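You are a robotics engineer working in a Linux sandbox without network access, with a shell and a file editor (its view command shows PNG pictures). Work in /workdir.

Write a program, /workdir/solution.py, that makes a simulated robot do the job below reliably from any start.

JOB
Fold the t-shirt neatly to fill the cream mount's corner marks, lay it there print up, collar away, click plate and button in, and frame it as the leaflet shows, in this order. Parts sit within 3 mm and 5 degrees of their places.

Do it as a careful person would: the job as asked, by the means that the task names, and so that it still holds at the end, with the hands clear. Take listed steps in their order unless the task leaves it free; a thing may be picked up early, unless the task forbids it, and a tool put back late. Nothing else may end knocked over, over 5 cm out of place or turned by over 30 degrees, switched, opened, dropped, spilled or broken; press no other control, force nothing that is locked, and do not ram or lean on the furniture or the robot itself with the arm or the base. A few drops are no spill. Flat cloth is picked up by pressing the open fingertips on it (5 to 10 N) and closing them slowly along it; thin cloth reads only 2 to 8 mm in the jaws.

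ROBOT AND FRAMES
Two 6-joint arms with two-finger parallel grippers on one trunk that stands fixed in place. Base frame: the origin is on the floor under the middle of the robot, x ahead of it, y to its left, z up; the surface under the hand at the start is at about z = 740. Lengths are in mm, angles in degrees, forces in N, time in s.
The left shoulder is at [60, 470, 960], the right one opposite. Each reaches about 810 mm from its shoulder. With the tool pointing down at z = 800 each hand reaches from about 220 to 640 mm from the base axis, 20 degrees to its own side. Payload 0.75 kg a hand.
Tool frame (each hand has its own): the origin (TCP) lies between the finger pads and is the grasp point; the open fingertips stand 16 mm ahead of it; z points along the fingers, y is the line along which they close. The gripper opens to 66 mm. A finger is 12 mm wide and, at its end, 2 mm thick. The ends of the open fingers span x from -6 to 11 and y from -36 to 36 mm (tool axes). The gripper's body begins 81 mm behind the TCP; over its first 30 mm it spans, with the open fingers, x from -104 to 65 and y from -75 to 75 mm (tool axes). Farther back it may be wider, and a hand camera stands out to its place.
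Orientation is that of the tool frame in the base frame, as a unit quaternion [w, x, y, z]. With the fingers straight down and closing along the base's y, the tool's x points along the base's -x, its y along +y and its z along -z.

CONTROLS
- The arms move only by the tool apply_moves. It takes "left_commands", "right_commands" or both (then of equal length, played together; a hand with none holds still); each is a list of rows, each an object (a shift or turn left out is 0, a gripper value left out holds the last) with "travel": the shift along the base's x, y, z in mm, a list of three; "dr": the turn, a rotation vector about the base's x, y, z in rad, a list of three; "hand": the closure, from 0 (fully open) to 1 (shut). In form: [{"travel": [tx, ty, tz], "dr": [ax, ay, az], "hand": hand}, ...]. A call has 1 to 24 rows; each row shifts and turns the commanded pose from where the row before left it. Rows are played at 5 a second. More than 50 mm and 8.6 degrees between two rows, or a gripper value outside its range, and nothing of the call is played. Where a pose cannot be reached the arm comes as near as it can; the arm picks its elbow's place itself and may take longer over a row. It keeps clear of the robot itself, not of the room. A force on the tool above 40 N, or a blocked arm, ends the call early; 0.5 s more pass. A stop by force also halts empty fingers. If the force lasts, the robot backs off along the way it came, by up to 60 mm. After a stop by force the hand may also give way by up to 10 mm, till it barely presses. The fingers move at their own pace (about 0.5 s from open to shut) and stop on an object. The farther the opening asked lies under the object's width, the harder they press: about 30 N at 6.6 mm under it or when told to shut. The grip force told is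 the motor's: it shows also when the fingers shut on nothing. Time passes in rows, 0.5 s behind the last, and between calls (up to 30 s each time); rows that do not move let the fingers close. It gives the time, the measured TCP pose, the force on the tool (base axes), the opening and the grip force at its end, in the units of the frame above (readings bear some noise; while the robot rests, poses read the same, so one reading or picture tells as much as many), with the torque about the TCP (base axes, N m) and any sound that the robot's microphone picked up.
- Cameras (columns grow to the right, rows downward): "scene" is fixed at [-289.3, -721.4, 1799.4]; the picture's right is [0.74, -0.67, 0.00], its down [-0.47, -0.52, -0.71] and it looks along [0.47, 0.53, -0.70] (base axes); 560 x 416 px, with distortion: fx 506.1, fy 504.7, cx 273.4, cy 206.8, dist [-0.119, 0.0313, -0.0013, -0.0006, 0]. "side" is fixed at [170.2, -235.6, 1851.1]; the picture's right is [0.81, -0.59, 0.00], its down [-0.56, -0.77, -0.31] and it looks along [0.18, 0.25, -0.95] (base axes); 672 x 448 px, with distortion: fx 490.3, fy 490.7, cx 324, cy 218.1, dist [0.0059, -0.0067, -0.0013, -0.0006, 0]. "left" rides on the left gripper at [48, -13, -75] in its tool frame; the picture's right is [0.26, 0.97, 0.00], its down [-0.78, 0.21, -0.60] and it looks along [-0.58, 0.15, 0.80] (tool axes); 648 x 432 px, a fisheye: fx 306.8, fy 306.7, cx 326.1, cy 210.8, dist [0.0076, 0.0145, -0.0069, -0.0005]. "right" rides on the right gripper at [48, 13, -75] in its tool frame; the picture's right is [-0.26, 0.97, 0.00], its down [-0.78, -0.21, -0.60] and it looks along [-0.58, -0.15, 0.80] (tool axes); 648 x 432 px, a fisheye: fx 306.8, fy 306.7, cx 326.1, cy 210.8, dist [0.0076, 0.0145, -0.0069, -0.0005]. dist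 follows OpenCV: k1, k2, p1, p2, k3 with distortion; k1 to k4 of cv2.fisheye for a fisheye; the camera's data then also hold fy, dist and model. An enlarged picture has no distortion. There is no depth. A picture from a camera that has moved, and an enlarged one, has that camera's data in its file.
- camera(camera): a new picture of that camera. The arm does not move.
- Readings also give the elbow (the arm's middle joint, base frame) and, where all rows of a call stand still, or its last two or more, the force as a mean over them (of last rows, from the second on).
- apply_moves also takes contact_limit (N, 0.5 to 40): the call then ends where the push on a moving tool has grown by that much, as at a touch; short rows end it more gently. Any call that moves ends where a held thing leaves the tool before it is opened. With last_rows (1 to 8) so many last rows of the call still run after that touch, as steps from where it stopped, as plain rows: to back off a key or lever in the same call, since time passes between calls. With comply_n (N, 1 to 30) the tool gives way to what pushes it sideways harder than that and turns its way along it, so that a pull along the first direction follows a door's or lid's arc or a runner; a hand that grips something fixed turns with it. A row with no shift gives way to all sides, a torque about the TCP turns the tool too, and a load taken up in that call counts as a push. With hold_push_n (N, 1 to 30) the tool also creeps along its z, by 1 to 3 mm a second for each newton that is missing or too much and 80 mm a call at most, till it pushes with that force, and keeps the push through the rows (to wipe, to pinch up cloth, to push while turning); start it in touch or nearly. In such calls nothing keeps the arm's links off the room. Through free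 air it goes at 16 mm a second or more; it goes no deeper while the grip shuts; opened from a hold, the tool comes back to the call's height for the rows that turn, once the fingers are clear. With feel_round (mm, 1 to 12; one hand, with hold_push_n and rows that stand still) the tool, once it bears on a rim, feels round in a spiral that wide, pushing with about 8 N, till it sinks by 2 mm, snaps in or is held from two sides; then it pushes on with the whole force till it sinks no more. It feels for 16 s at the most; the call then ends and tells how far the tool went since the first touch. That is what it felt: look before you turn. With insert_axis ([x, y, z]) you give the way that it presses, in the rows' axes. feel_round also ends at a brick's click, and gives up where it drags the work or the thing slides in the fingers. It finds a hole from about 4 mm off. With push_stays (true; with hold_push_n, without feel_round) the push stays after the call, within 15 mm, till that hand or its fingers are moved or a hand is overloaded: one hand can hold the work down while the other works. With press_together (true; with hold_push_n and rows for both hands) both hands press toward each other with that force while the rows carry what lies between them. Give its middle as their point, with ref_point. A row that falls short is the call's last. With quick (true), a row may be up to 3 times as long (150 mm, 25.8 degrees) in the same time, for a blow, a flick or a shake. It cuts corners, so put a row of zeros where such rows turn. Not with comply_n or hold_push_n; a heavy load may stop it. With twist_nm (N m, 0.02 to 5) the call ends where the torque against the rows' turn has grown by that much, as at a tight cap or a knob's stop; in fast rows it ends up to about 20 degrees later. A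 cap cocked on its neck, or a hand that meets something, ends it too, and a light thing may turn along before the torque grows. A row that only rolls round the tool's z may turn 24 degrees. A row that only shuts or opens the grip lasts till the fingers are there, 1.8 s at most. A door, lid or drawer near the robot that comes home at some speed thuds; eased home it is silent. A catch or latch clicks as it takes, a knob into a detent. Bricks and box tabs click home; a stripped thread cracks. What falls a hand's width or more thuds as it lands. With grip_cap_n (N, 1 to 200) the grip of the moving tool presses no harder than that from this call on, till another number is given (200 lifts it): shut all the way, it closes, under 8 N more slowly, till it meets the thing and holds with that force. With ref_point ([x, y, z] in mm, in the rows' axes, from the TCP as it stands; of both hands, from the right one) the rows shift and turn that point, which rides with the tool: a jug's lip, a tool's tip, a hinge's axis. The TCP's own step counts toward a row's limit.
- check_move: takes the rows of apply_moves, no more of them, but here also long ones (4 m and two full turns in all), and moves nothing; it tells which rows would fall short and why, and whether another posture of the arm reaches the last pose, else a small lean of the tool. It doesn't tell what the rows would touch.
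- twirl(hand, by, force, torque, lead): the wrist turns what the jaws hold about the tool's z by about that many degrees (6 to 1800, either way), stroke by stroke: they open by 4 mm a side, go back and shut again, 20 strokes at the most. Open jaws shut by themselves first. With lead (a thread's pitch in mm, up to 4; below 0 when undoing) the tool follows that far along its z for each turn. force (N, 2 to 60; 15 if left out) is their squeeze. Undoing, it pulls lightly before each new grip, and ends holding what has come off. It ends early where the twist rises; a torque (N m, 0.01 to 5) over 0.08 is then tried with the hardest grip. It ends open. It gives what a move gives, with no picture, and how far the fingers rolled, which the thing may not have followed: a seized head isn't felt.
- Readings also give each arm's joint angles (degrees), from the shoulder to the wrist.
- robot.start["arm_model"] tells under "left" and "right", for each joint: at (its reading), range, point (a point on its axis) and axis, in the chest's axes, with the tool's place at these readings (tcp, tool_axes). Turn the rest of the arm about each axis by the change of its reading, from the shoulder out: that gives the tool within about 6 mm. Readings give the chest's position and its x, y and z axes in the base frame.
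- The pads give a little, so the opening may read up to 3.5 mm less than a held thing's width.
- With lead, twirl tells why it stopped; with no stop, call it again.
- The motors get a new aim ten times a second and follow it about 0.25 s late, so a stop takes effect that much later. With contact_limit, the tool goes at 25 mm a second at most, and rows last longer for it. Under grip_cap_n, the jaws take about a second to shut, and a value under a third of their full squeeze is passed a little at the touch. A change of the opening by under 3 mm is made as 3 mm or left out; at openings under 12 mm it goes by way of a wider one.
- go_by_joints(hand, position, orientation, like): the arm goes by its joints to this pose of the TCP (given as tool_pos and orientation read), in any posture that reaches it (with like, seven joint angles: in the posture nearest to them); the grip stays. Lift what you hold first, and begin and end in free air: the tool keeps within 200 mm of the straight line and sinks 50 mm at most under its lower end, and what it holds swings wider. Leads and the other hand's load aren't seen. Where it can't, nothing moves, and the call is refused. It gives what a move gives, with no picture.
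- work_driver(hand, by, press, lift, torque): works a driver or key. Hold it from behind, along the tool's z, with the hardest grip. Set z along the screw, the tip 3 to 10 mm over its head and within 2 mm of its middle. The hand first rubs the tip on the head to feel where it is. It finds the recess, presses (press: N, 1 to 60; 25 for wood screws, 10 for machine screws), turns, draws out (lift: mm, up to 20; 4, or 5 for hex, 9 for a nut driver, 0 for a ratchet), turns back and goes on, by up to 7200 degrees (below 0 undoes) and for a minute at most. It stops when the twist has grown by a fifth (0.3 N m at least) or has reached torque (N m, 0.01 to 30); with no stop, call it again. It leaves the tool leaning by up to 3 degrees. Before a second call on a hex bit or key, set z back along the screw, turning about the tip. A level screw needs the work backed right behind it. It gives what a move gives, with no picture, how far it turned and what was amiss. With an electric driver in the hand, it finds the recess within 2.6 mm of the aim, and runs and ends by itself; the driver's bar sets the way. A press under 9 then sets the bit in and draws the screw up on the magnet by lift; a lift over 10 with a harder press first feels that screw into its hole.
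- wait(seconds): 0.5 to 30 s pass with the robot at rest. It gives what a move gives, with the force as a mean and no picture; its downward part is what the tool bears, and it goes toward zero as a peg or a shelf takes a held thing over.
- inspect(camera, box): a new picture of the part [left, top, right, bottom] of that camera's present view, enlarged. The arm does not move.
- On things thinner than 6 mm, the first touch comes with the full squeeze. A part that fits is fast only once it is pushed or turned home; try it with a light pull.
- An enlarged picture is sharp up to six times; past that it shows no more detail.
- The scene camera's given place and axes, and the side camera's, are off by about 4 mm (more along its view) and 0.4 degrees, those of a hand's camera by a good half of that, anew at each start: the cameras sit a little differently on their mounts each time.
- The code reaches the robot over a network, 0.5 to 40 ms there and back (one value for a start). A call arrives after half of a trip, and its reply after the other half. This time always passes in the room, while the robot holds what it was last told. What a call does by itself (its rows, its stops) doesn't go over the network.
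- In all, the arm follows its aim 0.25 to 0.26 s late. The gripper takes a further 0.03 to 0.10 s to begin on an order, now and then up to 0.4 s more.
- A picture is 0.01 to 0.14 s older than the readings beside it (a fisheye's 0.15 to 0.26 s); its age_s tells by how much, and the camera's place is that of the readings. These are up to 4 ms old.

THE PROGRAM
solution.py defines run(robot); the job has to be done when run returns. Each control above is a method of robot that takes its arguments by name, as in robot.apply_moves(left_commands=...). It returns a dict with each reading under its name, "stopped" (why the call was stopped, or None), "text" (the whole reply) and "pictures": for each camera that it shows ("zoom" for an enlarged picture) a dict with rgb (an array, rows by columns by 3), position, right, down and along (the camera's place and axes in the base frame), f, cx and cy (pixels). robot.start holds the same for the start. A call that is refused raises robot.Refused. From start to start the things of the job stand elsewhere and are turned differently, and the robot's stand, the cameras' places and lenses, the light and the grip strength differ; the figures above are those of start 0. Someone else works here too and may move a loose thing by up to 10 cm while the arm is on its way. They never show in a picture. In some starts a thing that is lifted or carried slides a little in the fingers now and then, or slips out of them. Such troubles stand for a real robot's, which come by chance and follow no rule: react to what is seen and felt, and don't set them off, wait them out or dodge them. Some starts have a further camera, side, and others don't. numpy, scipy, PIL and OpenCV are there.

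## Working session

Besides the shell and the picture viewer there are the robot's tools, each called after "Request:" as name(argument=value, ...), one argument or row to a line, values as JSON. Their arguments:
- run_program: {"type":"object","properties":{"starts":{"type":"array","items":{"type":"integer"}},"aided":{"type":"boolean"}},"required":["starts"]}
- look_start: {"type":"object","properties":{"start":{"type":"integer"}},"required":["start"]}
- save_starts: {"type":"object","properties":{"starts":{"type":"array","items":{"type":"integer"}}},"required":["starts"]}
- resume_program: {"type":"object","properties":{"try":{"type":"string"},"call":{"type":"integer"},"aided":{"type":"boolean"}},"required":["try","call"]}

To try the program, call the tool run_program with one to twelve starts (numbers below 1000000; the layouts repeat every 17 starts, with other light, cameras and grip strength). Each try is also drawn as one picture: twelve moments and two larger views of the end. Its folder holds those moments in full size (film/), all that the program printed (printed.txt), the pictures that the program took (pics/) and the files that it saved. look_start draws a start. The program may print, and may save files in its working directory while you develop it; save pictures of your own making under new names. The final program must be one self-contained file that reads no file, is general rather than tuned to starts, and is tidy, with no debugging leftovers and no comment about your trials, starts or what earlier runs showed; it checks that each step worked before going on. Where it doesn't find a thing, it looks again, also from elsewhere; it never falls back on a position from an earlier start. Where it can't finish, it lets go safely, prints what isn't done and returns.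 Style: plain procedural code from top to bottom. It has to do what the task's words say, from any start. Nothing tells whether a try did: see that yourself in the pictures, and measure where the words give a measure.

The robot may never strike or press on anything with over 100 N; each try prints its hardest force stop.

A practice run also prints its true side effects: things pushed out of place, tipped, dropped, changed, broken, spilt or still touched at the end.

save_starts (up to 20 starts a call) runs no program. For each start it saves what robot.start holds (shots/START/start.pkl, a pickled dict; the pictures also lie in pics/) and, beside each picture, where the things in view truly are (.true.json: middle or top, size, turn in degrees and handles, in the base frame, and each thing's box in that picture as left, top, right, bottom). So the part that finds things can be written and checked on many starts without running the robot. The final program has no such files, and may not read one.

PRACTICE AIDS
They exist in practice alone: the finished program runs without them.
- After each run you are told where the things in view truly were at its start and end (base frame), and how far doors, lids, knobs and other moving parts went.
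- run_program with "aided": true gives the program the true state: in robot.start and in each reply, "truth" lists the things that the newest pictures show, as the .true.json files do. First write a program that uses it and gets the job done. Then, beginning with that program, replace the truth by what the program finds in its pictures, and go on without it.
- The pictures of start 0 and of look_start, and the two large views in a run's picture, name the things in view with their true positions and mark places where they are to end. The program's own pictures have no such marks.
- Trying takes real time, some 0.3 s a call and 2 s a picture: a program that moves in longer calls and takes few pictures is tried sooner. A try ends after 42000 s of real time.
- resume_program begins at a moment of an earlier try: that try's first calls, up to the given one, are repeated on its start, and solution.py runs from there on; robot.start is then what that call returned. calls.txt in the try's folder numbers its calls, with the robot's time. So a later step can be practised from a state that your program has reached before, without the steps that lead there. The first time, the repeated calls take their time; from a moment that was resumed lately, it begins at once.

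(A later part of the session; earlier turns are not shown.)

Request:
run_program(
  starts=[238,239,240,241,242,243,244,246,247,250,252,253],
  aided=true,
)

```text
start 238: the program ran to its end; ended at 202 s after 124 calls; force stops 0; side effects: none; picture: runs/034_start238/film.png
truly, at the start (base frame, mm): yellow baby t-shirt middle [451.0, 34.0, 763.0], its own corners (two of the hem, then the upper outer ends) [[493.0, -27.0, 775.0], [345.0, 8.0, 742.0], [461.0, 130.0, 741.0], [516.0, -16.0, 767.0]], the middle of its top edge [504.0, -27.0, 742.0], 25% lying open; open box frame middle [418.0, 362.0, 764.0], turned -8.0 degrees; keepsake plate middle [308.0, -364.0, 749.0], turned -121.0 degrees; keepsake button middle [310.0, -100.0, 748.0], turned 101.0 degrees; peg holder middle [233.0, -253.0, 744.0], turned -90.0 degrees
truly, at the end (base frame, mm): yellow baby t-shirt middle [405.0, -243.0, 762.0], its own corners (two of the hem, then the upper outer ends) [[475.0, -224.0, 758.0], [446.0, -353.0, 752.0], [346.0, -356.0, 768.0], [396.0, -179.0, 762.0]], the middle of its top edge [504.0, -252.0, 751.0], 35% lying open; open box frame middle [383.0, 362.0, 764.0], turned -89.0 degrees; keepsake plate middle [308.0, -364.0, 749.0], turned -121.0 degrees; keepsake button middle [428.0, -458.0, 749.0], turned 47.0 degrees

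start 239: the program crashed; ended at 102 s after 72 calls; force stops 0; side effects: none; picture: runs/034_start239/film.png
truly, at the start (base frame, mm): yellow baby t-shirt middle [513.0, 73.0, 763.0], its own corners (two of the hem, then the upper outer ends) [[569.0, 24.0, 775.0], [417.0, 22.0, 742.0], [499.0, 168.0, 741.0], [588.0, 41.0, 767.0]], the middle of its top edge [579.0, 28.0, 742.0], 25% lying open; open box frame middle [546.0, 376.0, 764.0], turned -80.0 degrees; keepsake plate middle [593.0, -114.0, 748.0], turned -100.0 degrees; keepsake button middle [363.0, -365.0, 748.0], turned 170.0 degrees; peg holder middle [333.0, -253.0, 744.0], turned -90.0 degrees
truly, at the end (base frame, mm): yellow baby t-shirt middle [485.0, 148.0, 754.0], its own corners (two of the hem, then the upper outer ends) [[486.0, 160.0, 742.0], [290.0, 197.0, 741.0], [534.0, 151.0, 783.0], [522.0, 131.0, 741.0]], the middle of its top edge [604.0, 176.0, 742.0], 36% lying open; open box frame middle [546.0, 376.0, 764.0], turned -80.0 degrees; keepsake plate middle [452.0, -447.0, 748.0], turned -90.0 degrees; keepsake button middle [363.0, -365.0, 748.0], turned 170.0 degrees; peg holder middle [333.0, -253.0, 744.0], turned -90.0 degrees
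Traceback (most recent call last):
  File "solution.py", line 1330, in run
    fold_side(find_laid('flat'),'left'); fold_side(find_laid('half',[1]),'right')
                                                   ~~~~~~~~~^^^^^^^^^^^^
  File "solution.py", line 1042, in find_laid
    [[round(side_edge(shirt, s, side)) for s in (15, 100, 180, 255, 310)] for side in (1, -1)])
            ~~~~~~~~~^^^^^^^^^^^^^^^^
  File "solution.py", line 1029, in side_edge
    return (side * local[abs(local[:, 0] - s) < 8, 1]).max()
           ~~~~~~~~~~~~~~~~~~~~~~~~~~~~~~~~~~~~~~~~~~~~~~~^^
ValueError: zero-size array to reduction operation maximum which has no identity

start 240: the program ran to its end; ended at 191 s after 114 calls; force stops 0; side effects: baby tee on the floor; picture: runs/034_start240/film.png
truly, at the start (base frame, mm): yellow baby t-shirt middle [536.0, 28.0, 763.0], its own corners (two of the hem, then the upper outer ends) [[577.0, -33.0, 775.0], [430.0, 4.0, 742.0], [546.0, 125.0, 741.0], [601.0, -21.0, 767.0]], the middle of its top edge [589.0, -32.0, 742.0], 25% lying open; open box frame middle [466.0, 253.0, 764.0], turned -93.0 degrees; keepsake plate middle [317.0, -222.0, 748.0], turned 51.0 degrees; keepsake button middle [371.0, -127.0, 748.0], turned -29.0 degrees; peg holder middle [333.0, -353.0, 744.0], turned -90.0 degrees; leaflet middle [777.0, -172.0, 873.0], turned -90.0 degrees
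truly, at the end (base frame, mm): yellow baby t-shirt middle [294.0, -15.0, 25.0], its own corners (two of the hem, then the upper outer ends) [[330.0, -72.0, 2.0], [330.0, -50.0, 11.0], [342.0, 9.0, 11.0], [313.0, -27.0, 1.0]], the middle of its top edge [253.0, 67.0, 2.0], 24% lying open; open box frame middle [477.0, 327.0, 764.0], turned -90.0 degrees; keepsake plate middle [451.0, -548.0, 748.0], turned 90.0 degrees; keepsake button middle [534.0, -553.0, 748.0], turned -86.0 degrees

start 241: the program crashed; ended at 137 s after 91 calls; force stops 1, the hardest at 61 N; side effects: none; picture: runs/034_start241/film.png
truly, at the start (base frame, mm): yellow baby t-shirt middle [463.0, 123.0, 763.0], its own corners (two of the hem, then the upper outer ends) [[519.0, 74.0, 775.0], [367.0, 72.0, 742.0], [449.0, 218.0, 741.0], [538.0, 91.0, 767.0]], the middle of its top edge [529.0, 78.0, 742.0], 25% lying open; open box frame middle [541.0, 405.0, 764.0], turned -4.0 degrees; keepsake plate middle [396.0, -79.0, 749.0], turned 90.0 degrees; keepsake button middle [275.0, -337.0, 748.0], turned -88.0 degrees; peg holder middle [283.0, -203.0, 744.0], turned -90.0 degrees
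truly, at the end (base frame, mm): yellow baby t-shirt middle [453.0, 189.0, 755.0], its own corners (two of the hem, then the upper outer ends) [[433.0, 190.0, 742.0], [250.0, 190.0, 742.0], [510.0, 197.0, 783.0], [496.0, 196.0, 741.0]], the middle of its top edge [520.0, 236.0, 745.0], 35% lying open; open box frame middle [539.0, 411.0, 764.0], turned -4.0 degrees; keepsake plate middle [399.0, -398.0, 748.0], turned 90.0 degrees; keepsake button middle [275.0, -337.0, 748.0], turned -88.0 degrees
Traceback (most recent call last):
  File "solution.py", line 1331, in run
    s=find_laid('strip',[1,-1]); fold_in_half(s)
                                 ~~~~~~~~~~~~^^^
  File "solution.py", line 1169, in fold_in_half
    if pinch(spots, V['shoulder'], 8):
       ~~~~~^^^^^^^^^^^^^^^^^^^^^^^^^
  File "solution.py", line 1075, in pinch
    move([{h: way(tips[h] + 90 * UP, spots[h][1], opening) for h in spots}])
    ~~~~^^^^^^^^^^^^^^^^^^^^^^^^^^^^^^^^^^^^^^^^^^^^^^^^^^^^^^^^^^^^^^^^^^^^
  File "solution.py", line 234, in move
    reply = note(robot.apply_moves(**{h + '_commands': r for h, r in rows.items()}, **options))
                 ~~~~~~~~~~~~~~~~~^^^^^^^^^^^^^^^^^^^^^^^^^^^^^^^^^^^^^^^^^^^^^^^^^^^^^^^^^^^^
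  File "solution.py", line 1248, in call
    t = time.time(); rep = f(**k); s.n += 1; s.pending = True
                           ~^^^^^
Refused: the rows must be a list of 1 to 24 entries

start 242: the program crashed; ended at 137 s after 97 calls; force stops 0; side effects: none; picture: runs/034_start242/film.png
truly, at the start (base frame, mm): yellow baby t-shirt middle [513.0, -127.0, 763.0], its own corners (two of the hem, then the upper outer ends) [[569.0, -176.0, 775.0], [417.0, -178.0, 742.0], [499.0, -32.0, 741.0], [588.0, -159.0, 767.0]], the middle of its top edge [579.0, -172.0, 742.0], 25% lying open; open box frame middle [529.0, 120.0, 764.0], turned 92.0 degrees; keepsake plate middle [473.0, -260.0, 748.0], turned -100.0 degrees; keepsake button middle [317.0, -188.0, 748.0], turned -140.0 degrees; peg holder middle [333.0, -453.0, 744.0], turned -90.0 degrees; leaflet middle [793.0, -271.0, 873.0], turned -79.0 degrees
truly, at the end (base frame, mm): yellow baby t-shirt middle [472.0, 83.0, 756.0], its own corners (two of the hem, then the upper outer ends) [[481.0, 56.0, 770.0], [269.0, 87.0, 752.0], [481.0, 91.0, 741.0], [471.0, 131.0, 741.0]], the middle of its top edge [568.0, 12.0, 742.0], 35% lying open; open box frame middle [481.0, 267.0, 764.0], turned 91.0 degrees; keepsake plate middle [450.0, -650.0, 748.0], turned -90.0 degrees; keepsake button middle [531.0, -656.0, 749.0], turned 150.0 degrees; peg holder middle [333.0, -453.0, 744.0], turned -90.0 degrees
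Traceback (most recent call last):
  File "solution.py", line 1330, in run
    fold_side(find_laid('flat'),'left'); fold_side(find_laid('half',[1]),'right')
              ~~~~~~~~~^^^^^^^^
  File "solution.py", line 1042, in find_laid
    [[round(side_edge(shirt, s, side)) for s in (15, 100, 180, 255, 310)] for side in (1, -1)])
            ~~~~~~~~~^^^^^^^^^^^^^^^^
  File "solution.py", line 1029, in side_edge
    return (side * local[abs(local[:, 0] - s) < 8, 1]).max()
           ~~~~~~~~~~~~~~~~~~~~~~~~~~~~~~~~~~~~~~~~~~~~~~~^^
ValueError: zero-size array to reduction operation maximum which has no identity

start 243: the program ran to its end; ended at 112 s after 96 calls; force stops 1, the hardest at 49 N; side effects: none; picture: runs/034_start243/film.png
truly, at the start (base frame, mm): yellow baby t-shirt middle [470.0, -33.0, 763.0], its own corners (two of the hem, then the upper outer ends) [[535.0, -68.0, 774.0], [391.0, -110.0, 752.0], [435.0, 62.0, 741.0], [553.0, -45.0, 767.0]], the middle of its top edge [545.0, -64.0, 742.0], 26% lying open; open box frame middle [450.0, 294.0, 764.0], turned 5.0 degrees; keepsake plate middle [409.0, -146.0, 747.0], turned -103.0 degrees; keepsake button middle [318.0, -327.0, 748.0], turned 86.0 degrees; peg holder middle [283.0, -303.0, 744.0], turned -90.0 degrees; leaflet middle [706.0, 1.0, 873.0], turned -92.0 degrees
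truly, at the end (base frame, mm): yellow baby t-shirt middle [457.0, 2.0, 761.0], its own corners (two of the hem, then the upper outer ends) [[525.0, -26.0, 771.0], [384.0, -87.0, 742.0], [422.0, 117.0, 743.0], [541.0, -3.0, 768.0]], the middle of its top edge [536.0, -24.0, 742.0], 27% lying open; open box frame middle [434.0, 327.0, 764.0], turned -91.0 degrees; keepsake plate middle [409.0, -145.0, 750.0], turned -102.0 degrees; keepsake button middle [481.0, -507.0, 748.0], turned 61.0 degrees

start 244: the program crashed; ended at 129 s after 86 calls; force stops 0; side effects: none; picture: runs/034_start244/film.png
truly, at the start (base frame, mm): yellow baby t-shirt middle [481.0, -27.0, 763.0], its own corners (two of the hem, then the upper outer ends) [[542.0, -68.0, 775.0], [392.0, -89.0, 742.0], [454.0, 67.0, 741.0], [559.0, -48.0, 767.0]], the middle of its top edge [552.0, -63.0, 742.0], 25% lying open; open box frame middle [407.0, 307.0, 764.0], turned 6.0 degrees; keepsake plate middle [336.0, -92.0, 748.0], turned -62.0 degrees; keepsake button middle [340.0, -168.0, 748.0], turned 50.0 degrees; peg holder middle [283.0, -303.0, 744.0], turned -90.0 degrees; leaflet middle [706.0, -6.0, 873.0], turned -88.0 degrees
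truly, at the end (base frame, mm): yellow baby t-shirt middle [413.0, 135.0, 757.0], its own corners (two of the hem, then the upper outer ends) [[456.0, 60.0, 762.0], [227.0, 124.0, 742.0], [427.0, 160.0, 746.0], [441.0, 159.0, 741.0]], the middle of its top edge [407.0, 105.0, 745.0], 27% lying open; open box frame middle [429.0, 328.0, 764.0], turned 90.0 degrees; keepsake plate middle [401.0, -498.0, 748.0], turned -90.0 degrees; keepsake button middle [482.0, -506.0, 749.0], turned -2.0 degrees
Traceback (most recent call last):
  File "solution.py", line 1330, in run
    fold_side(find_laid('flat'),'left'); fold_side(find_laid('half',[1]),'right')
              ~~~~~~~~~^^^^^^^^
  File "solution.py", line 1042, in find_laid
    [[round(side_edge(shirt, s, side)) for s in (15, 100, 180, 255, 310)] for side in (1, -1)])
            ~~~~~~~~~^^^^^^^^^^^^^^^^
  File "solution.py", line 1029, in side_edge
    return (side * local[abs(local[:, 0] - s) < 8, 1]).max()
           ~~~~~~~~~~~~~~~~~~~~~~~~~~~~~~~~~~~~~~~~~~~~~~~^^
ValueError: zero-size array to reduction operation maximum which has no identity

start 246: the program crashed; ended at 177 s after 123 calls; force stops 1, the hardest at 40 N; side effects: none; picture: runs/034_start246/film.png
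truly, at the start (base frame, mm): yellow baby t-shirt middle [471.0, -216.0, 763.0], its own corners (two of the hem, then the upper outer ends) [[535.0, -253.0, 774.0], [386.0, -289.0, 745.0], [438.0, -122.0, 741.0], [553.0, -231.0, 767.0]], the middle of its top edge [545.0, -250.0, 742.0], 26% lying open; open box frame middle [428.0, 134.0, 764.0], turned 101.0 degrees; keepsake plate middle [401.0, -323.0, 748.0], turned 39.0 degrees; keepsake button middle [318.0, -117.0, 748.0], turned 48.0 degrees; peg holder middle [283.0, -503.0, 744.0], turned -90.0 degrees
truly, at the end (base frame, mm): yellow baby t-shirt middle [408.0, 34.0, 754.0], its own corners (two of the hem, then the upper outer ends) [[411.0, -13.0, 768.0], [221.0, 94.0, 762.0], [423.0, 19.0, 741.0], [421.0, 50.0, 741.0]], the middle of its top edge [504.0, -63.0, 743.0], 35% lying open; open box frame middle [465.0, 189.0, 765.0], turned 77.0 degrees; keepsake plate middle [406.0, -698.0, 747.0], turned 90.0 degrees; keepsake button middle [482.0, -708.0, 749.0], turned -36.0 degrees; peg holder middle [283.0, -503.0, 744.0], turned -90.0 degrees
Traceback (most recent call last):
  File "solution.py", line 1330, in run
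    fold_side(find_laid('flat'),'left'); fold_side(find_laid('half',[1]),'right')
                                                   ~~~~~~~~~^^^^^^^^^^^^
  File "solution.py", line 1042, in find_laid
    [[round(side_edge(shirt, s, side)) for s in (15, 100, 180, 255, 310)] for side in (1, -1)])
            ~~~~~~~~~^^^^^^^^^^^^^^^^
  File "solution.py", line 1029, in side_edge
    return (side * local[abs(local[:, 0] - s) < 8, 1]).max()
           ~~~~~~~~~~~~~~~~~~~~~~~~~~~~~~~~~~~~~~~~~~~~~~~^^
ValueError: zero-size array to reduction operation maximum which has no identity

start 247: the program ran to its end; ended at 172 s after 120 calls; force stops 1, the hardest at 40 N; side effects: none; picture: runs/034_start247/film.png
truly, at the start (base frame, mm): yellow baby t-shirt middle [558.0, 34.0, 763.0], its own corners (two of the hem, then the upper outer ends) [[622.0, -3.0, 775.0], [474.0, -34.0, 742.0], [525.0, 126.0, 741.0], [638.0, 18.0, 767.0]], the middle of its top edge [632.0, 3.0, 742.0], 25% lying open; open box frame middle [482.0, 337.0, 764.0], turned 70.0 degrees; keepsake plate middle [387.0, -53.0, 748.0], turned -170.0 degrees; keepsake button middle [286.0, -380.0, 748.0], turned -54.0 degrees; peg holder middle [333.0, -253.0, 744.0], turned -90.0 degrees
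truly, at the end (base frame, mm): yellow baby t-shirt middle [459.0, 159.0, 752.0], its own corners (two of the hem, then the upper outer ends) [[465.0, 119.0, 767.0], [271.0, 198.0, 751.0], [468.0, 168.0, 741.0], [530.0, 239.0, 743.0]], the middle of its top edge [465.0, 94.0, 748.0], 36% lying open; open box frame middle [480.0, 363.0, 764.0], turned 91.0 degrees; keepsake plate middle [450.0, -446.0, 748.0], turned -90.0 degrees; keepsake button middle [286.0, -380.0, 748.0], turned -54.0 degrees; peg holder middle [333.0, -253.0, 744.0], turned -90.0 degrees; leaflet middle [830.0, 13.0, 873.0], turned -89.0 degrees

start 250: the program crashed; ended at 129 s after 80 calls; force stops 0; side effects: none; picture: runs/034_start250/film.png
truly, at the start (base frame, mm): yellow baby t-shirt middle [463.0, 123.0, 763.0], its own corners (two of the hem, then the upper outer ends) [[519.0, 74.0, 775.0], [367.0, 72.0, 742.0], [449.0, 218.0, 741.0], [538.0, 91.0, 767.0]], the middle of its top edge [529.0, 78.0, 742.0], 25% lying open; open box frame middle [491.0, 405.0, 764.0], turned 97.0 degrees; keepsake plate middle [543.0, -59.0, 748.0], turned 2.0 degrees; keepsake button middle [302.0, -327.0, 748.0], turned -3.0 degrees; peg holder middle [283.0, -203.0, 744.0], turned -90.0 degrees
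truly, at the end (base frame, mm): yellow baby t-shirt middle [441.0, 192.0, 754.0], its own corners (two of the hem, then the upper outer ends) [[397.0, 186.0, 742.0], [233.0, 203.0, 749.0], [511.0, 217.0, 777.0], [484.0, 180.0, 741.0]], the middle of its top edge [541.0, 258.0, 742.0], 38% lying open; open box frame middle [491.0, 405.0, 764.0], turned 97.0 degrees; keepsake plate middle [403.0, -396.0, 747.0], turned 91.0 degrees; keepsake button middle [302.0, -327.0, 748.0], turned -3.0 degrees
Traceback (most recent call last):
  File "solution.py", line 1331, in run
    s=find_laid('strip',[1,-1]); fold_in_half(s)
                                 ~~~~~~~~~~~~^^^
  File "solution.py", line 1169, in fold_in_half
    if pinch(spots, V['shoulder'], 8):
       ~~~~~^^^^^^^^^^^^^^^^^^^^^^^^^
  File "solution.py", line 1075, in pinch
    move([{h: way(tips[h] + 90 * UP, spots[h][1], opening) for h in spots}])
    ~~~~^^^^^^^^^^^^^^^^^^^^^^^^^^^^^^^^^^^^^^^^^^^^^^^^^^^^^^^^^^^^^^^^^^^^
  File "solution.py", line 234, in move
    reply = note(robot.apply_moves(**{h + '_commands': r for h, r in rows.items()}, **options))
                 ~~~~~~~~~~~~~~~~~^^^^^^^^^^^^^^^^^^^^^^^^^^^^^^^^^^^^^^^^^^^^^^^^^^^^^^^^^^^^
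  File "solution.py", line 1248, in call
    t = time.time(); rep = f(**k); s.n += 1; s.pending = True
                           ~^^^^^
Refused: the rows must be a list of 1 to 24 entries

start 252: the program crashed; ended at 150 s after 106 calls; force stops 0; side effects: none; picture: runs/034_start252/film.png
truly, at the start (base frame, mm): yellow baby t-shirt middle [555.0, -116.0, 763.0], its own corners (two of the hem, then the upper outer ends) [[610.0, -166.0, 775.0], [458.0, -164.0, 742.0], [543.0, -19.0, 741.0], [629.0, -149.0, 767.0]], the middle of its top edge [620.0, -163.0, 742.0], 25% lying open; open box frame middle [553.0, 200.0, 764.0], turned -2.0 degrees; keepsake plate middle [393.0, -147.0, 748.0], turned 61.0 degrees; keepsake button middle [359.0, -270.0, 748.0], turned 39.0 degrees; peg holder middle [383.0, -402.0, 744.0], turned -90.0 degrees
truly, at the end (base frame, mm): yellow baby t-shirt middle [553.0, -113.0, 759.0], its own corners (two of the hem, then the upper outer ends) [[612.0, -160.0, 765.0], [455.0, -160.0, 743.0], [532.0, -19.0, 741.0], [654.0, -141.0, 746.0]], the middle of its top edge [625.0, -162.0, 742.0], 27% lying open; open box frame middle [523.0, 314.0, 764.0], turned -91.0 degrees; keepsake plate middle [500.0, -598.0, 748.0], turned 90.0 degrees; keepsake button middle [583.0, -609.0, 749.0], turned -10.0 degrees; peg holder middle [383.0, -402.0, 744.0], turned -90.0 degrees
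Traceback (most recent call last):
  File "solution.py", line 1330, in run
    fold_side(find_laid('flat'),'left'); fold_side(find_laid('half',[1]),'right')
              ~~~~~~~~~^^^^^^^^
  File "solution.py", line 1042, in find_laid
    [[round(side_edge(shirt, s, side)) for s in (15, 100, 180, 255, 310)] for side in (1, -1)])
            ~~~~~~~~~^^^^^^^^^^^^^^^^
  File "solution.py", line 1029, in side_edge
    return (side * local[abs(local[:, 0] - s) < 8, 1]).max()
           ~~~~~~~~~~~~~~~~~~~~~~~~~~~~~~~~~~~~~~~~~~~~~~~^^
ValueError: zero-size array to reduction operation maximum which has no identity

start 253: the program crashed; ended at 108 s after 83 calls; force stops 0; side effects: none; picture: runs/034_start253/film.png
truly, at the start (base frame, mm): yellow baby t-shirt middle [501.0, -27.0, 763.0], its own corners (two of the hem, then the upper outer ends) [[560.0, -72.0, 775.0], [409.0, -84.0, 742.0], [480.0, 68.0, 741.0], [579.0, -53.0, 767.0]], the middle of its top edge [571.0, -68.0, 742.0], 25% lying open; open box frame middle [515.0, 319.0, 764.0], turned -91.0 degrees; keepsake plate middle [286.0, -33.0, 748.0], turned -102.0 degrees; keepsake button middle [300.0, -129.0, 748.0], turned 156.0 degrees; peg holder middle [283.0, -303.0, 744.0], turned -90.0 degrees
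truly, at the end (base frame, mm): yellow baby t-shirt middle [421.0, 122.0, 753.0], its own corners (two of the hem, then the upper outer ends) [[448.0, 100.0, 772.0], [229.0, 117.0, 753.0], [435.0, 122.0, 744.0], [429.0, 197.0, 741.0]], the middle of its top edge [451.0, 49.0, 753.0], 34% lying open; open box frame middle [515.0, 319.0, 764.0], turned -91.0 degrees; keepsake plate middle [400.0, -498.0, 748.0], turned -90.0 degrees; keepsake button middle [483.0, -508.0, 749.0], turned 96.0 degrees
Traceback (most recent call last):
  File "solution.py", line 1330, in run
    fold_side(find_laid('flat'),'left'); fold_side(find_laid('half',[1]),'right')
              ~~~~~~~~~^^^^^^^^
  File "solution.py", line 1042, in find_laid
    [[round(side_edge(shirt, s, side)) for s in (15, 100, 180, 255, 310)] for side in (1, -1)])
            ~~~~~~~~~^^^^^^^^^^^^^^^^
  File "solution.py", line 1029, in side_edge
    return (side * local[abs(local[:, 0] - s) < 8, 1]).max()
           ~~~~~~~~~~~~~~~~~~~~~~~~~~~~~~~~~~~~~~~~~~~~~~~^^
ValueError: zero-size array to reduction operation maximum which has no identity
```

```bash
cd /workdir; W=190 tools/g 34 '^heap|^truthA|^hem|^flat|STOP|STUCK|UNREACH|CLOSE' | grep -v "^  \|Error\|Refused\|^Trace" | cut -c1-175
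```

```text
== 034_start238
heap [343. 8.9 745. ] 50.3 172 [1.6 3.7]
truthA [ 68.3 -138.3 30. ] B [ 0.6 -2.1 -3. ]
hem 2.4 1.8
flat [189.3 42.8 745. ] 0.1 90133 [ 1.8 7.1 18.4] [[126, 130, 134, 155, 131], [127, 129, 130, 163, 142]]
UNREACHABLE left 1 [493.6 146.4 737. ] [-36.7 39.8 99.6 -0. 10.5 0. 108.6]
UNREACHABLE left 0 [502.2 138.9 755. ] [-36.9 38.5 98.7 1.4 10.8 -1.2 114.2]
== 034_start239
heap [415.5 22.9 745. ] 63.7 170 [1.8 3.8]
truthA [ 69. -137.1 30. ] B [-0.2 -1.7 -3. ]
hem 2.3 0.0
flat [285.9 236.6 745. ] -9.5 32503 [ 18.7 106. 123.9] [[-72, -39, -13, 2, 6], [96, 116, 139, 150, 122]]
#67 {left: 10, right: 10, hold_push_n: 7, insert_axis: [0, 0, -1]}  t=94.3 | l [539, 175, 744] e[3.7, -3.9, 9.4] F[4, -2, 2] g15.4 | r [317, 176, 748] e[5.9, 9.5, 13.0] F[2, 6
UNREACHABLE right 1 [319.4 194. 717.9] [68.8 66.8 55.4 -2.2 10.1 1.9 0.7]
UNREACHABLE right 0 [316.2 211.7 744.1] [ 69.4 111.7 11.3 -179.9 94. -179.6 -178.7]
UNREACHABLE right 0 [316.3 211.5 782.8] [ 69.5 63. 67.6 -179.5 23.3 180. 15.9]
== 034_start240
heap [425.6 1. 745. ] 50.2 172 [1.4 3.5]
truthA [ 70.7 -138.1 30. ] B [ 5.1 -1.5 -3. ]
hem 2.4 1.9
flat [267.3 4.6 745. ] 0.9 90037 [ 1.9 8.5 14.9] [[125, 131, 134, 153, 136], [129, 129, 130, 157, 134]]
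CLOSE 7 row 15
CLOSE 7 row 1
CLOSE 7 row 0
CLOSE 7 row 0
CLOSE 7 row 0
CLOSE 4 row 0
CLOSE 3 row 6
CLOSE 17 row 0
STUCK the shirt was not found
== 034_start241
#30 {left: 17}  t=38.3 | l [433, 411, 852] e[3.4, -97.5, -1.7] F[-2, 1, -1] g0.0 [stopped in row 5 (left hand): the held thing left the tool] STOP
#31 {left: 20}  t=41.5 | l [430, 497, 787] e[0.5, -11.4, -86.2] F[-3, 1, 3] g0.0 [stopped in row 14 (left hand): the force on the tool passed its limit at 61 N ] STOP
heap [362.4 70.2 745. ] 64.0 169 [1.4 4. ]
truthA [ 72. -139.1 30. ] B [ 3.6 -3.3 -3. ]
hem 2.3 0.0
flat [217.5 96.9 745. ] 3.9 30755 [ 21.8 107. 128.4] [[105, 124, 133, 138, 129], [-89, -47, -11, 14, -9]]
UNREACHABLE right 0 [496.4 120.4 747. ] [53.5 66.9 52.1 -0. 8. 0. 0.2]
UNREACHABLE right 0 [499.2 123.6 760.6] [53.5 65.7 54.8 -2. 2.2 1.4 5.4]
UNREACHABLE right 0 [499.2 132.8 796. ] [54.1 62.9 53. -4.6 6.8 4.4 16.6]
UNREACHABLE right 0 [505.7 162.2 822.5] [ 55.5 66.6 45.8 -56.3 3.1 57.7 1.8]
UNREACHABLE right 0 [489.1 140.4 847.4] [ 55.7 56.7 61. -143.9 4.5 145.5 41.3]
UNREACHABLE right 8 [ 340.2 -271.7 940.5] [ 45.6 -21.6 152.1 -100.6 16.8 140.5 354.5]
== 034_start242
heap [ 412.5 -180.9 745. ] 64.7 171 [1.4 3.6]
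heap [ 406.4 -106.9 745. ] 75.2 207 [ 2.6 10.2]
truthA [ 78.6 -137.1 29. ] B [ 4.3 -4.7 -3. ]
CLOSE 6 row 15
CLOSE 7 row 0
CLOSE 1 row 0
hem 2.2 0.0
CLOSE 11 row 0
== 034_start243
#49 {right: 1}  t=55.5 | r [323, -331, 749] e[0.1, -0.8, 4.1] F[-2, 0, 0] g36.9 [stopped in row 1 (right hand): the force on the tool passed its limit at 49 N ] STOP
heap [ 390.2 -110.2 745. ] 77.3 178 [ 2.2 13.5]
STUCK the plate could not be picked up
== 034_start244
heap [391.3 -91.1 745. ] 71.9 173 [1.6 4.5]
truthA [ 68.7 -136.1 30. ] B [ 2.2 -0.1 -3. ]
CLOSE 10 row 15
CLOSE 6 row 0
hem 2.5 0.0
CLOSE 13 row 0
== 034_start246
heap [ 383.9 -289.4 745. ] 75.2 177 [2.4 7.5]
heap [ 346.9 -115.4 745. ] 76.8 211 [ 3.1 13.2]
truthA [ 78.3 -134.8 26. ] B [ 1.8 -1.7 -3. ]
CLOSE 6 row 14
CLOSE 7 row 4
hem 3.4 0.0
CLOSE 4 row 0
flat [222.8 6.1 745. ] 1.0 31927 [ 47.1 96. 113.8] [[52, 79, 95, 102, 54], [-32, 9, 37, 49, 64]]
#117 {left: 1}  t=158.3 | l [488, 90, 789] e[9.0, -6.5, 32.2] F[4, -4, 1] g30.0 [stopped in row 1 (left hand): the force on the tool passed its limit at 40 N ] STOP
== 034_start247
heap [471.1 -39.3 745. ] 75.9 172 [1.4 3.7]
truthA [ 71.9 -137.6 30. ] B [ 5.9 -1.6 -3. ]
CLOSE 5 row 18
CLOSE 5 row 0
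CLOSE 2 row 0
hem 2.2 0.0
CLOSE 7 row 0
flat [248.8 176.9 745. ] 16.1 30022 [ 26. 101.6 105.5] [[-25, -27, -29, -30, -22], [58, 113, 176, 183, 102]]
UNREACHABLE right 3 [289. 206.9 710.5] [ 71.6 102.2 28.1 -178.8 58.3 -179.2 -140.8]
UNREACHABLE right 0 [299.3 211.6 748.3] [ 70.8 65.7 65.8 -178.5 19.4 -179.7 5.2]
#76 {left: 4, right: 4}  t=117.7 | l [515, 212, 744] e[8.0, 4.9, -29.4] F[-1, 1, 0] g23.4 | r [291, 215, 749] e[0.9, 29.7, -10.7] F[0, 0, 0] g25.6 [stopped in row 2 (left hand
UNREACHABLE right 0 [290.9 215.1 785.9] [ 71.6 60.4 68.9 -177.4 17.5 179.2 26.4]
UNREACHABLE right 2 [544.6 124.7 757. ] [ 51.9 107. 11.3 -175.5 59.3 -177.7 -160.1]
UNREACHABLE right 0 [538.4 121.7 761.8] [ 51.9 109. 11.3 -177.1 80.8 -176.2 -168. ]
UNREACHABLE right 0 [531.9 118.9 797.4] [ 52.3 64.7 51.8 -58. 4. 63.3 9.3]
UNREACHABLE right 0 [537.9 124.3 782.7] [ 52. 107.5 11.3 -177. 79.3 -176.3 -161.9]
UNREACHABLE right 0 [536.6 125.7 771. ] [ 52.2 108.3 11.3 -176.9 80.8 -176.7 -165.3]
UNREACHABLE right 0 [528.8 120.8 813.5] [ 52.6 62.5 53.2 -55.6 4.3 60.9 17.8]
UNREACHABLE right 0 [535.9 127.7 790.8] [ 52.4 106.9 11.3 -176.8 79.1 -176.4 -159.5]
UNREACHABLE right 0 [533.8 130.9 809. ] [ 52.7 65.9 49.1 -89.4 3.4 94. 4.2]
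UNREACHABLE right 0 [534.7 136.9 842.9] [ 52.9 63.2 49.2 -81.9 3.5 87.3 15.1]
UNREACHABLE right 0 [534.7 136.9 853.9] [ 52.9 62. 49.5 -67.4 3.7 72.8 20.1]
CLOSE 20 row 3
UNREACHABLE right 0 [516.6 116. 865.6] [ 53.1 54.1 63.3 -140.4 5.7 146.1 51.8]
UNREACHABLE right 3 [ 376.7 -194.8 930.1] [ 49.4 -4.5 140.1 -121.4 19.5 154.3 286.1]
UNREACHABLE right 0 [508.3 86.7 799.4] [ 52.2 105.6 11.3 -176. 123.1 -176.1 -226. ]
UNREACHABLE right 0 [505.2 80.4 803.8] [ 52.1 105.5 11.3 -175.8 123.4 -176.1 -219.2]
UNREACHABLE right 0 [498.4 67.9 849.1] [ 51.8 103. 11.3 -176.2 121.2 -176.4 -187.7]
UNREACHABLE right 0 [506.4 88.3 800.7] [ 52.4 105.4 11.3 -175.8 124. -176.4 -229. ]
UNREACHABLE right 0 [503.6 80.9 805.1] [ 52.2 105.3 11.3 -175.8 124.1 -176.2 -220.8]
UNREACHABLE right 0 [497.2 67.1 850.6] [ 51.8 102.8 11.3 -176.5 121.8 -176.5 -188.4]
UNREACHABLE right 0 [505.3 89.5 800.9] [ 52.7 105.3 11.3 -175.2 124.3 -176.1 -230.2]
UNREACHABLE right 0 [502.7 81.6 805.9] [ 52.4 105.2 11.3 -175.4 124.5 -176.1 -221.8]
UNREACHABLE right 0 [496.4 66.1 853.5] [ 51.8 102.5 11.3 -176.3 122.3 -176.5 -188.7]
UNREACHABLE right 0 [496.3 66.1 842.3] [ 51.8 103.3 11.3 -176.4 123.1 -176.4 -193.3]
UNREACHABLE right 0 [497.1 64.8 860. ] [ 51.8 102.1 11.3 -176. 122.1 -176.2 -186.2]
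UNREACHABLE right 0 [498.2 73.9 842.2] [ 52.4 66. 74.8 -175.5 63.4 -180. 4.1]
UNREACHABLE right 0 [510.7 131.1 794.1] [ 53.4 64.2 54.1 -125. 1.1 125.6 11.3]
UNREACHABLE right 0 [513.4 136.8 765.6] [ 53.5 109. 11.3 -179. 82.1 -179.1 -167.8]
UNREACHABLE right 0 [513.8 128.1 805.2] [ 53. 62.6 55.4 -145. 1. 146.3 17.5]
UNREACHABLE right 0 [510.9 136.8 791.1] [ 53.7 65.8 51.8 -106. 1.3 107.6 5. ]
UNREACHABLE right 0 [510.4 142.8 768.4] [ 54.4 108.7 11.3 -177.4 82.4 -179.6 -166.6]
UNREACHABLE right 0 [512.8 140.4 810.8] [ 54.1 64.3 51. -59.8 2.9 62.2 10.9]
UNREACHABLE right 0 [507.9 143. 793.9] [ 54.7 66.3 50.5 -88.4 3. 91.1 3. ]
UNREACHABLE right 0 [508.2 145. 772.2] [ 54.7 108.4 11.3 -177.2 83.3 -178. -165.7]
UNREACHABLE right 0 [512.8 145. 818.5] [ 54.4 64.3 50.5 -79.9 2.8 82.4 10.9]
UNREACHABLE right 0 [512.8 145. 829.5] [ 54.4 62.9 51. -63.6 3. 66.1 16.3]
UNREACHABLE right 0 [495.8 123.8 860. ] [ 54.6 53.2 64.6 -131.3 3.8 133.9 55.2]
STUCK the shirt was not found
== 034_start250
heap [368.4 71.8 745. ] 64.5 170 [1.4 4.2]
truthA [ 66.8 -135. 30. ] B [-0.5 1.4 -3. ]
hem 2.4 0.0
flat [233.6 284.7 745. ] -7.3 34531 [ 18.2 109.8 127.5] [[-76, -36, -8, 11, 11], [94, 120, 147, 152, 124]]
UNREACHABLE right 0 [491.3 124. 747. ] [54. 66.9 52.1 -0. 8. 0. 0.4]
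UNREACHABLE right 0 [492.1 127.4 759.4] [ 54. 65.6 56.2 147. 0.5 -147.2 5.8]
UNREACHABLE right 0 [487.1 128.4 767.3] [54.6 64. 56.3 -7.9 3. 8.1 11.8]
UNREACHABLE right 0 [486.9 119.8 744.4] [ 54.1 65.6 57.9 175.8 0.1 -176.1 5.4]
UNREACHABLE right 0 [472.2 99.6 794. ] [ 54.1 54.2 71.2 179.7 2. 180. 51. ]
UNREACHABLE right 8 [ 344.3 -272.6 940.5] [ 44.8 -21. 151.7 -101.3 16.5 140.7 352.1]
== 034_start252
heap [ 453.3 -164.5 745. ] 63.0 172 [1.5 3.6]
heap [ 452.5 -165. 745. ] 65.3 168 [2. 7.]
truthA [ 71.1 -142.8 20. ] B [ 5.6 -0.2 -2. ]
UNREACHABLE left 1 [ 465.3 -164. 757. ] [ -57.4 108.4 11.3 -180. 65.7 180. -165.7]
UNREACHABLE left 0 [ 466.4 -162.5 756.8] [ -57.5 109.8 11.3 179.4 95.7 -179.5 -171.3]
UNREACHABLE left 0 [ 466.1 -160.6 786.5] [ -57.3 108. 11.3 179.6 94.4 -179.3 -163.8]
UNREACHABLE left 0 [ 470.1 -162.7 757. ] [ -57.2 109.7 11.3 179.5 96. -179.4 -171.6]
UNREACHABLE left 0 [ 468.2 -161.6 756.8] [ -57.3 109.8 11.3 179.5 96.8 -179.2 -172.4]
UNREACHABLE left 0 [ 466.1 -158.9 786.9] [ -57.4 108. 11.3 179.3 95.5 -179.5 -163.8]
UNREACHABLE left 0 [ 475. -161.3 757. ] [ -56.7 109.6 11.3 -180. 97.3 -179. -177.8]
UNREACHABLE left 0 [ 470.5 -159.9 757.2] [ -57.1 109.7 11.3 179.5 98. -179.5 -176.9]
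UNREACHABLE left 0 [ 465.4 -159. 788.9] [ -57.4 107.8 11.3 179.4 96.3 -179. -163.2]
UNREACHABLE left 0 [ 464. -139. 792.1] [ -57.4 63.1 67.5 173. 26.1 -177.2 15.5]
== 034_start253
heap [400.9 -84.5 745. ] 68.4 173 [1.5 3.4]
truthA [ 70.1 -143.4 30. ] B [ 3.4 -7.4 -3. ]
CLOSE 15 row 16
CLOSE 15 row 0
CLOSE 12 row 5
hem 2.8 0.0
CLOSE 22 row 0
```

```bash
cd /workdir && tools/o 34 flat z-60,400,-240,240 6 1.55 && echo ok
```

```text
ok
```

View /tmp/m.png

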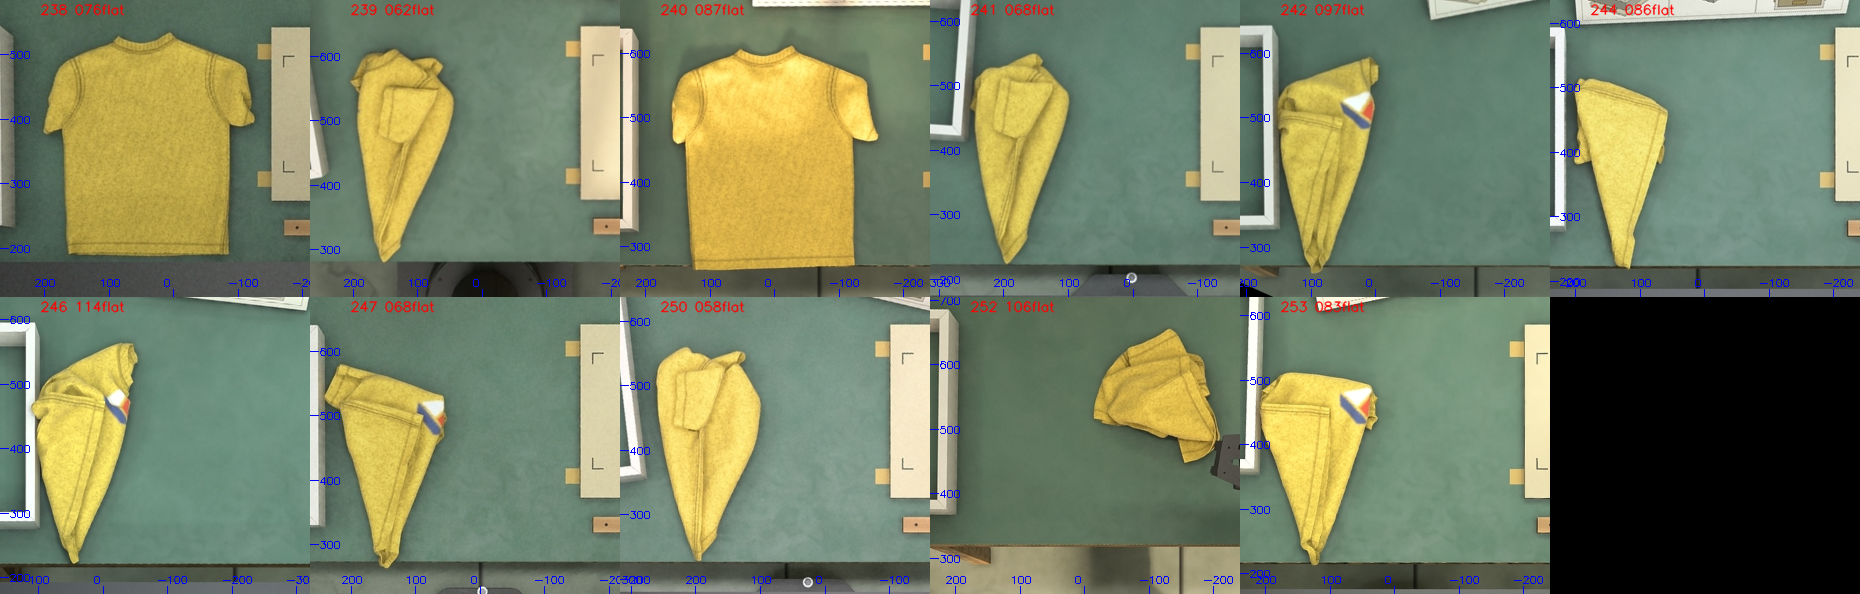

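```bash
cd /workdir && for s in 238 239 241 250 253; do grep -B7 '^hem' runs/034_start$s/log.txt | sed -E "s/apply_moves//; s/_commands//g; s/'//g; s/array//g; s/ +/ /g; s/real [^ ]*//" | cut -c1-130 | grep -v "^pinch\|CLOSE"; echo; done; grep -h "^#[4-9] \|^#10 " runs/011_start{1,35,52}/log.txt | grep "^#8" | cut -c1-140; W=160 tools/l 34 241 | sed -n 18,34p
```

```text
#66 {left: 1}  t=75.8 | l [356, 11, 757] e[-0.7, 0.6, 0.0] F[8, -11, -5] g37.5
#67 {left: 10, hold_push_n: 7, insert_axis: [0, 0, -1]}  t=80.0 | l [357, 0, 741] e[0.2, -10.4, 6.0] F[-7, 7, 10] g2.4
#68 {left: 2}  t=80.9 | l [353, 8, 749] e[-3.9, 8.0, -13.9] F[6, -10, -5] g2.4
#69 {left: 4}  t=82.2 | l [321, 76, 777] e[3.3, 3.6, -2.9] F[6, -8, -5] g2.4
#70 {right: 18}  t=86.5 | r [467, -17, 785] e[0.3, 1.3, 0.2] F[-11, -12, 1] g29.1
#71 {right: 6}  t=88.4 | r [467, -18, 810] e[0.1, 1.0, -0.2] F[-1, 0, -6] g1.8
hem 2.4 1.8

#52 {left: 10, hold_push_n: 7, insert_axis: [0, 0, -1]}  t=62.7 | l [430, 20, 741] e[1.4, -8.0, 5.6] F[3, -5, 10] g2.3
#53 {left: 2}  t=63.6 | l [431, 24, 755] e[1.2, 4.3, -7.7] F[13, -16, -4] g2.3
#54 {left: 3}  t=64.8 | l [375, 86, 778] e[-1.8, 7.1, -2.5] F[8, -9, -5] g2.3
#55 {right: 19}  t=69.2 | r [540, 21, 784] e[-2.1, -3.9, -1.3] F[2, 3, 3] g31.0
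#56 {right: 1}  t=70.1 | r [544, 26, 786] e[1.9, 0.8, 0.5] F[-18, -18, 2] g31.0
#57 {right: 6}  t=72.2 | r [543, 29, 804] e[0.3, 4.4, -5.9] F[0, -2, -5] g0.0
hem 2.3 0.0

#58 {left: 2}  t=69.2 | l [375, 76, 758] e[-0.1, 0.7, 0.9] F[1, -1, 3] g37.0
#59 {left: 10, hold_push_n: 7, insert_axis: [0, 0, -1]}  t=76.7 | l [381, 64, 742] e[5.5, -10.8, 6.5] F[-1, 0, 11] g2.5
#60 {left: 2}  t=77.6 | l [378, 70, 753] e[-3.1, 5.8, -10.2] F[7, -9, -6] g2.3
#61 {left: 3}  t=78.7 | l [323, 132, 777] e[0.1, 6.3, -3.2] F[5, -7, -4] g2.3
#62 {right: 21}  t=83.6 | r [489, 70, 784] e[-0.2, -2.6, -1.0] F[1, 2, 4] g30.9
#63 {right: 6}  t=85.6 | r [490, 76, 806] e[0.8, 2.8, -3.8] F[0, -1, -6] g0.0
hem 2.3 0.0

#48 {left: 10, hold_push_n: 7, insert_axis: [0, 0, -1]}  t=59.2 | l [384, 72, 741] e[2.4, -5.3, 6.4] F[-4, 6, 11] g2.4
#49 {left: 2}  t=60.2 | l [381, 76, 753] e[-3.5, 4.0, -10.7] F[0, 0, -6] g2.4
#50 {left: 3}  t=61.3 | l [333, 131, 779] e[4.2, 3.3, -0.6] F[6, -7, -5] g2.4
#51 {right: 20}  t=65.9 | r [493, 73, 782] e[-2.6, -2.1, -2.5] F[-2, -4, 3] g30.9
#52 {right: 1}  t=66.6 | r [494, 77, 783] e[-0.9, 1.6, -1.7] F[9, 12, -2] g30.9
#53 {right: 6}  t=68.8 | r [495, 77, 809] e[-0.1, 1.2, -1.2] F[-1, -2, -6] g0.0
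hem 2.4 0.0

#75 {left: 7}  t=88.5 | l [356, -29, 777] e[-0.8, 3.1, -3.3] F[9, -13, -6] g2.8
#76 {right: 18}  t=92.6 | r [523, -72, 784] e[-4.5, 0.4, -0.8] F[1, 1, 3] g29.1
#77 {right: 1}  t=93.5 | r [530, -72, 785] e[2.7, -0.4, 0.2] F[-16, -12, 1] g29.1
#78 {right: 6}  t=95.4 | r [525, -72, 808] e[-2.3, -0.1, -1.6] F[1, 0, -6] g0.0
hem 2.8 0.0

#8 apply_moves {'right_commands': 18} real 152.2/435 t=30.7 | r [532.0, 14.0, 796.8] F[4.9, 6.1, -6.8] gap 2.7
#8 apply_moves {'right_commands': 18} real 150.5/308 t=26.2 | r [530.9, 10.6, 794.9] F[-1.1, -1.2, -5.4] gap 2.6
#8 apply_moves {'right_commands': 18} real 154.2/301 t=26.1 | r [532.9, 12.6, 794.2] F[1.0, -0.1, -6.3] gap 1.8
#16 {left: 5} real 2.8/48 t=24.4 | l [327, 38, 917] e[-3.1, -1.6, -3.4] F[9, -13, 1] g65.9
#17 camera {camera: left} real 1.4/50
#18 {left: 14} real 5.4/55 t=27.8 | l [172, 642, 1043] e[2.2, 2.2, 2.7] F[-2, -4, -4] g65.9
#19 camera {camera: side} real 1.0/56
#20 inspect side real 1.6/58
#21 camera {camera: side} real 0.9/59
#22 inspect side real 1.4/61
#23 {left: 1} real 1.5/63 t=29.7 | l [173, 635, 1042] e[0.2, 1.3, 0.6] F[0, -3, -2] g65.9
#24 {left: 10} real 4.3/67 t=32.3 | l [435, 406, 836] e[0.5, -3.4, -0.1] F[-8, 2, 0] g49.6
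#25 camera {camera: side} real 0.9/68
#26 inspect side real 1.7/70
#27 {left: 1} real 1.8/72 t=33.6 | l [435, 410, 801] e[0.4, 1.0, 0.4] F[1, -2, 4] g49.6
#28 {left: 7} real 7.1/79 t=36.3 | l [432, 410, 763] e[-2.8, 1.4, -2.5] F[-4, 1, 4] g13.7
#29 inspect side real 0.8/80
frame [535.4 402.3 788. ] [-3. 0.3 -0. ] 86.28178256887549 86.08958349057835
#30 {left: 17} real 6.7/87 t=38.3 | l [433, 411, 852] e[3.4, -97.5, -1.7] F[-2, 1, -1] g0.0 [stopped in row 5 (left hand): the held thing left the tool] STOP
#31 {left: 20} real 8.6/96 t=41.5 | l [430, 497, 787] e[0.5, -11.4, -86.2] F[-3, 1, 3] g0.0 [stopped in row 14 (left hand): the force on the tool passed its lim
```

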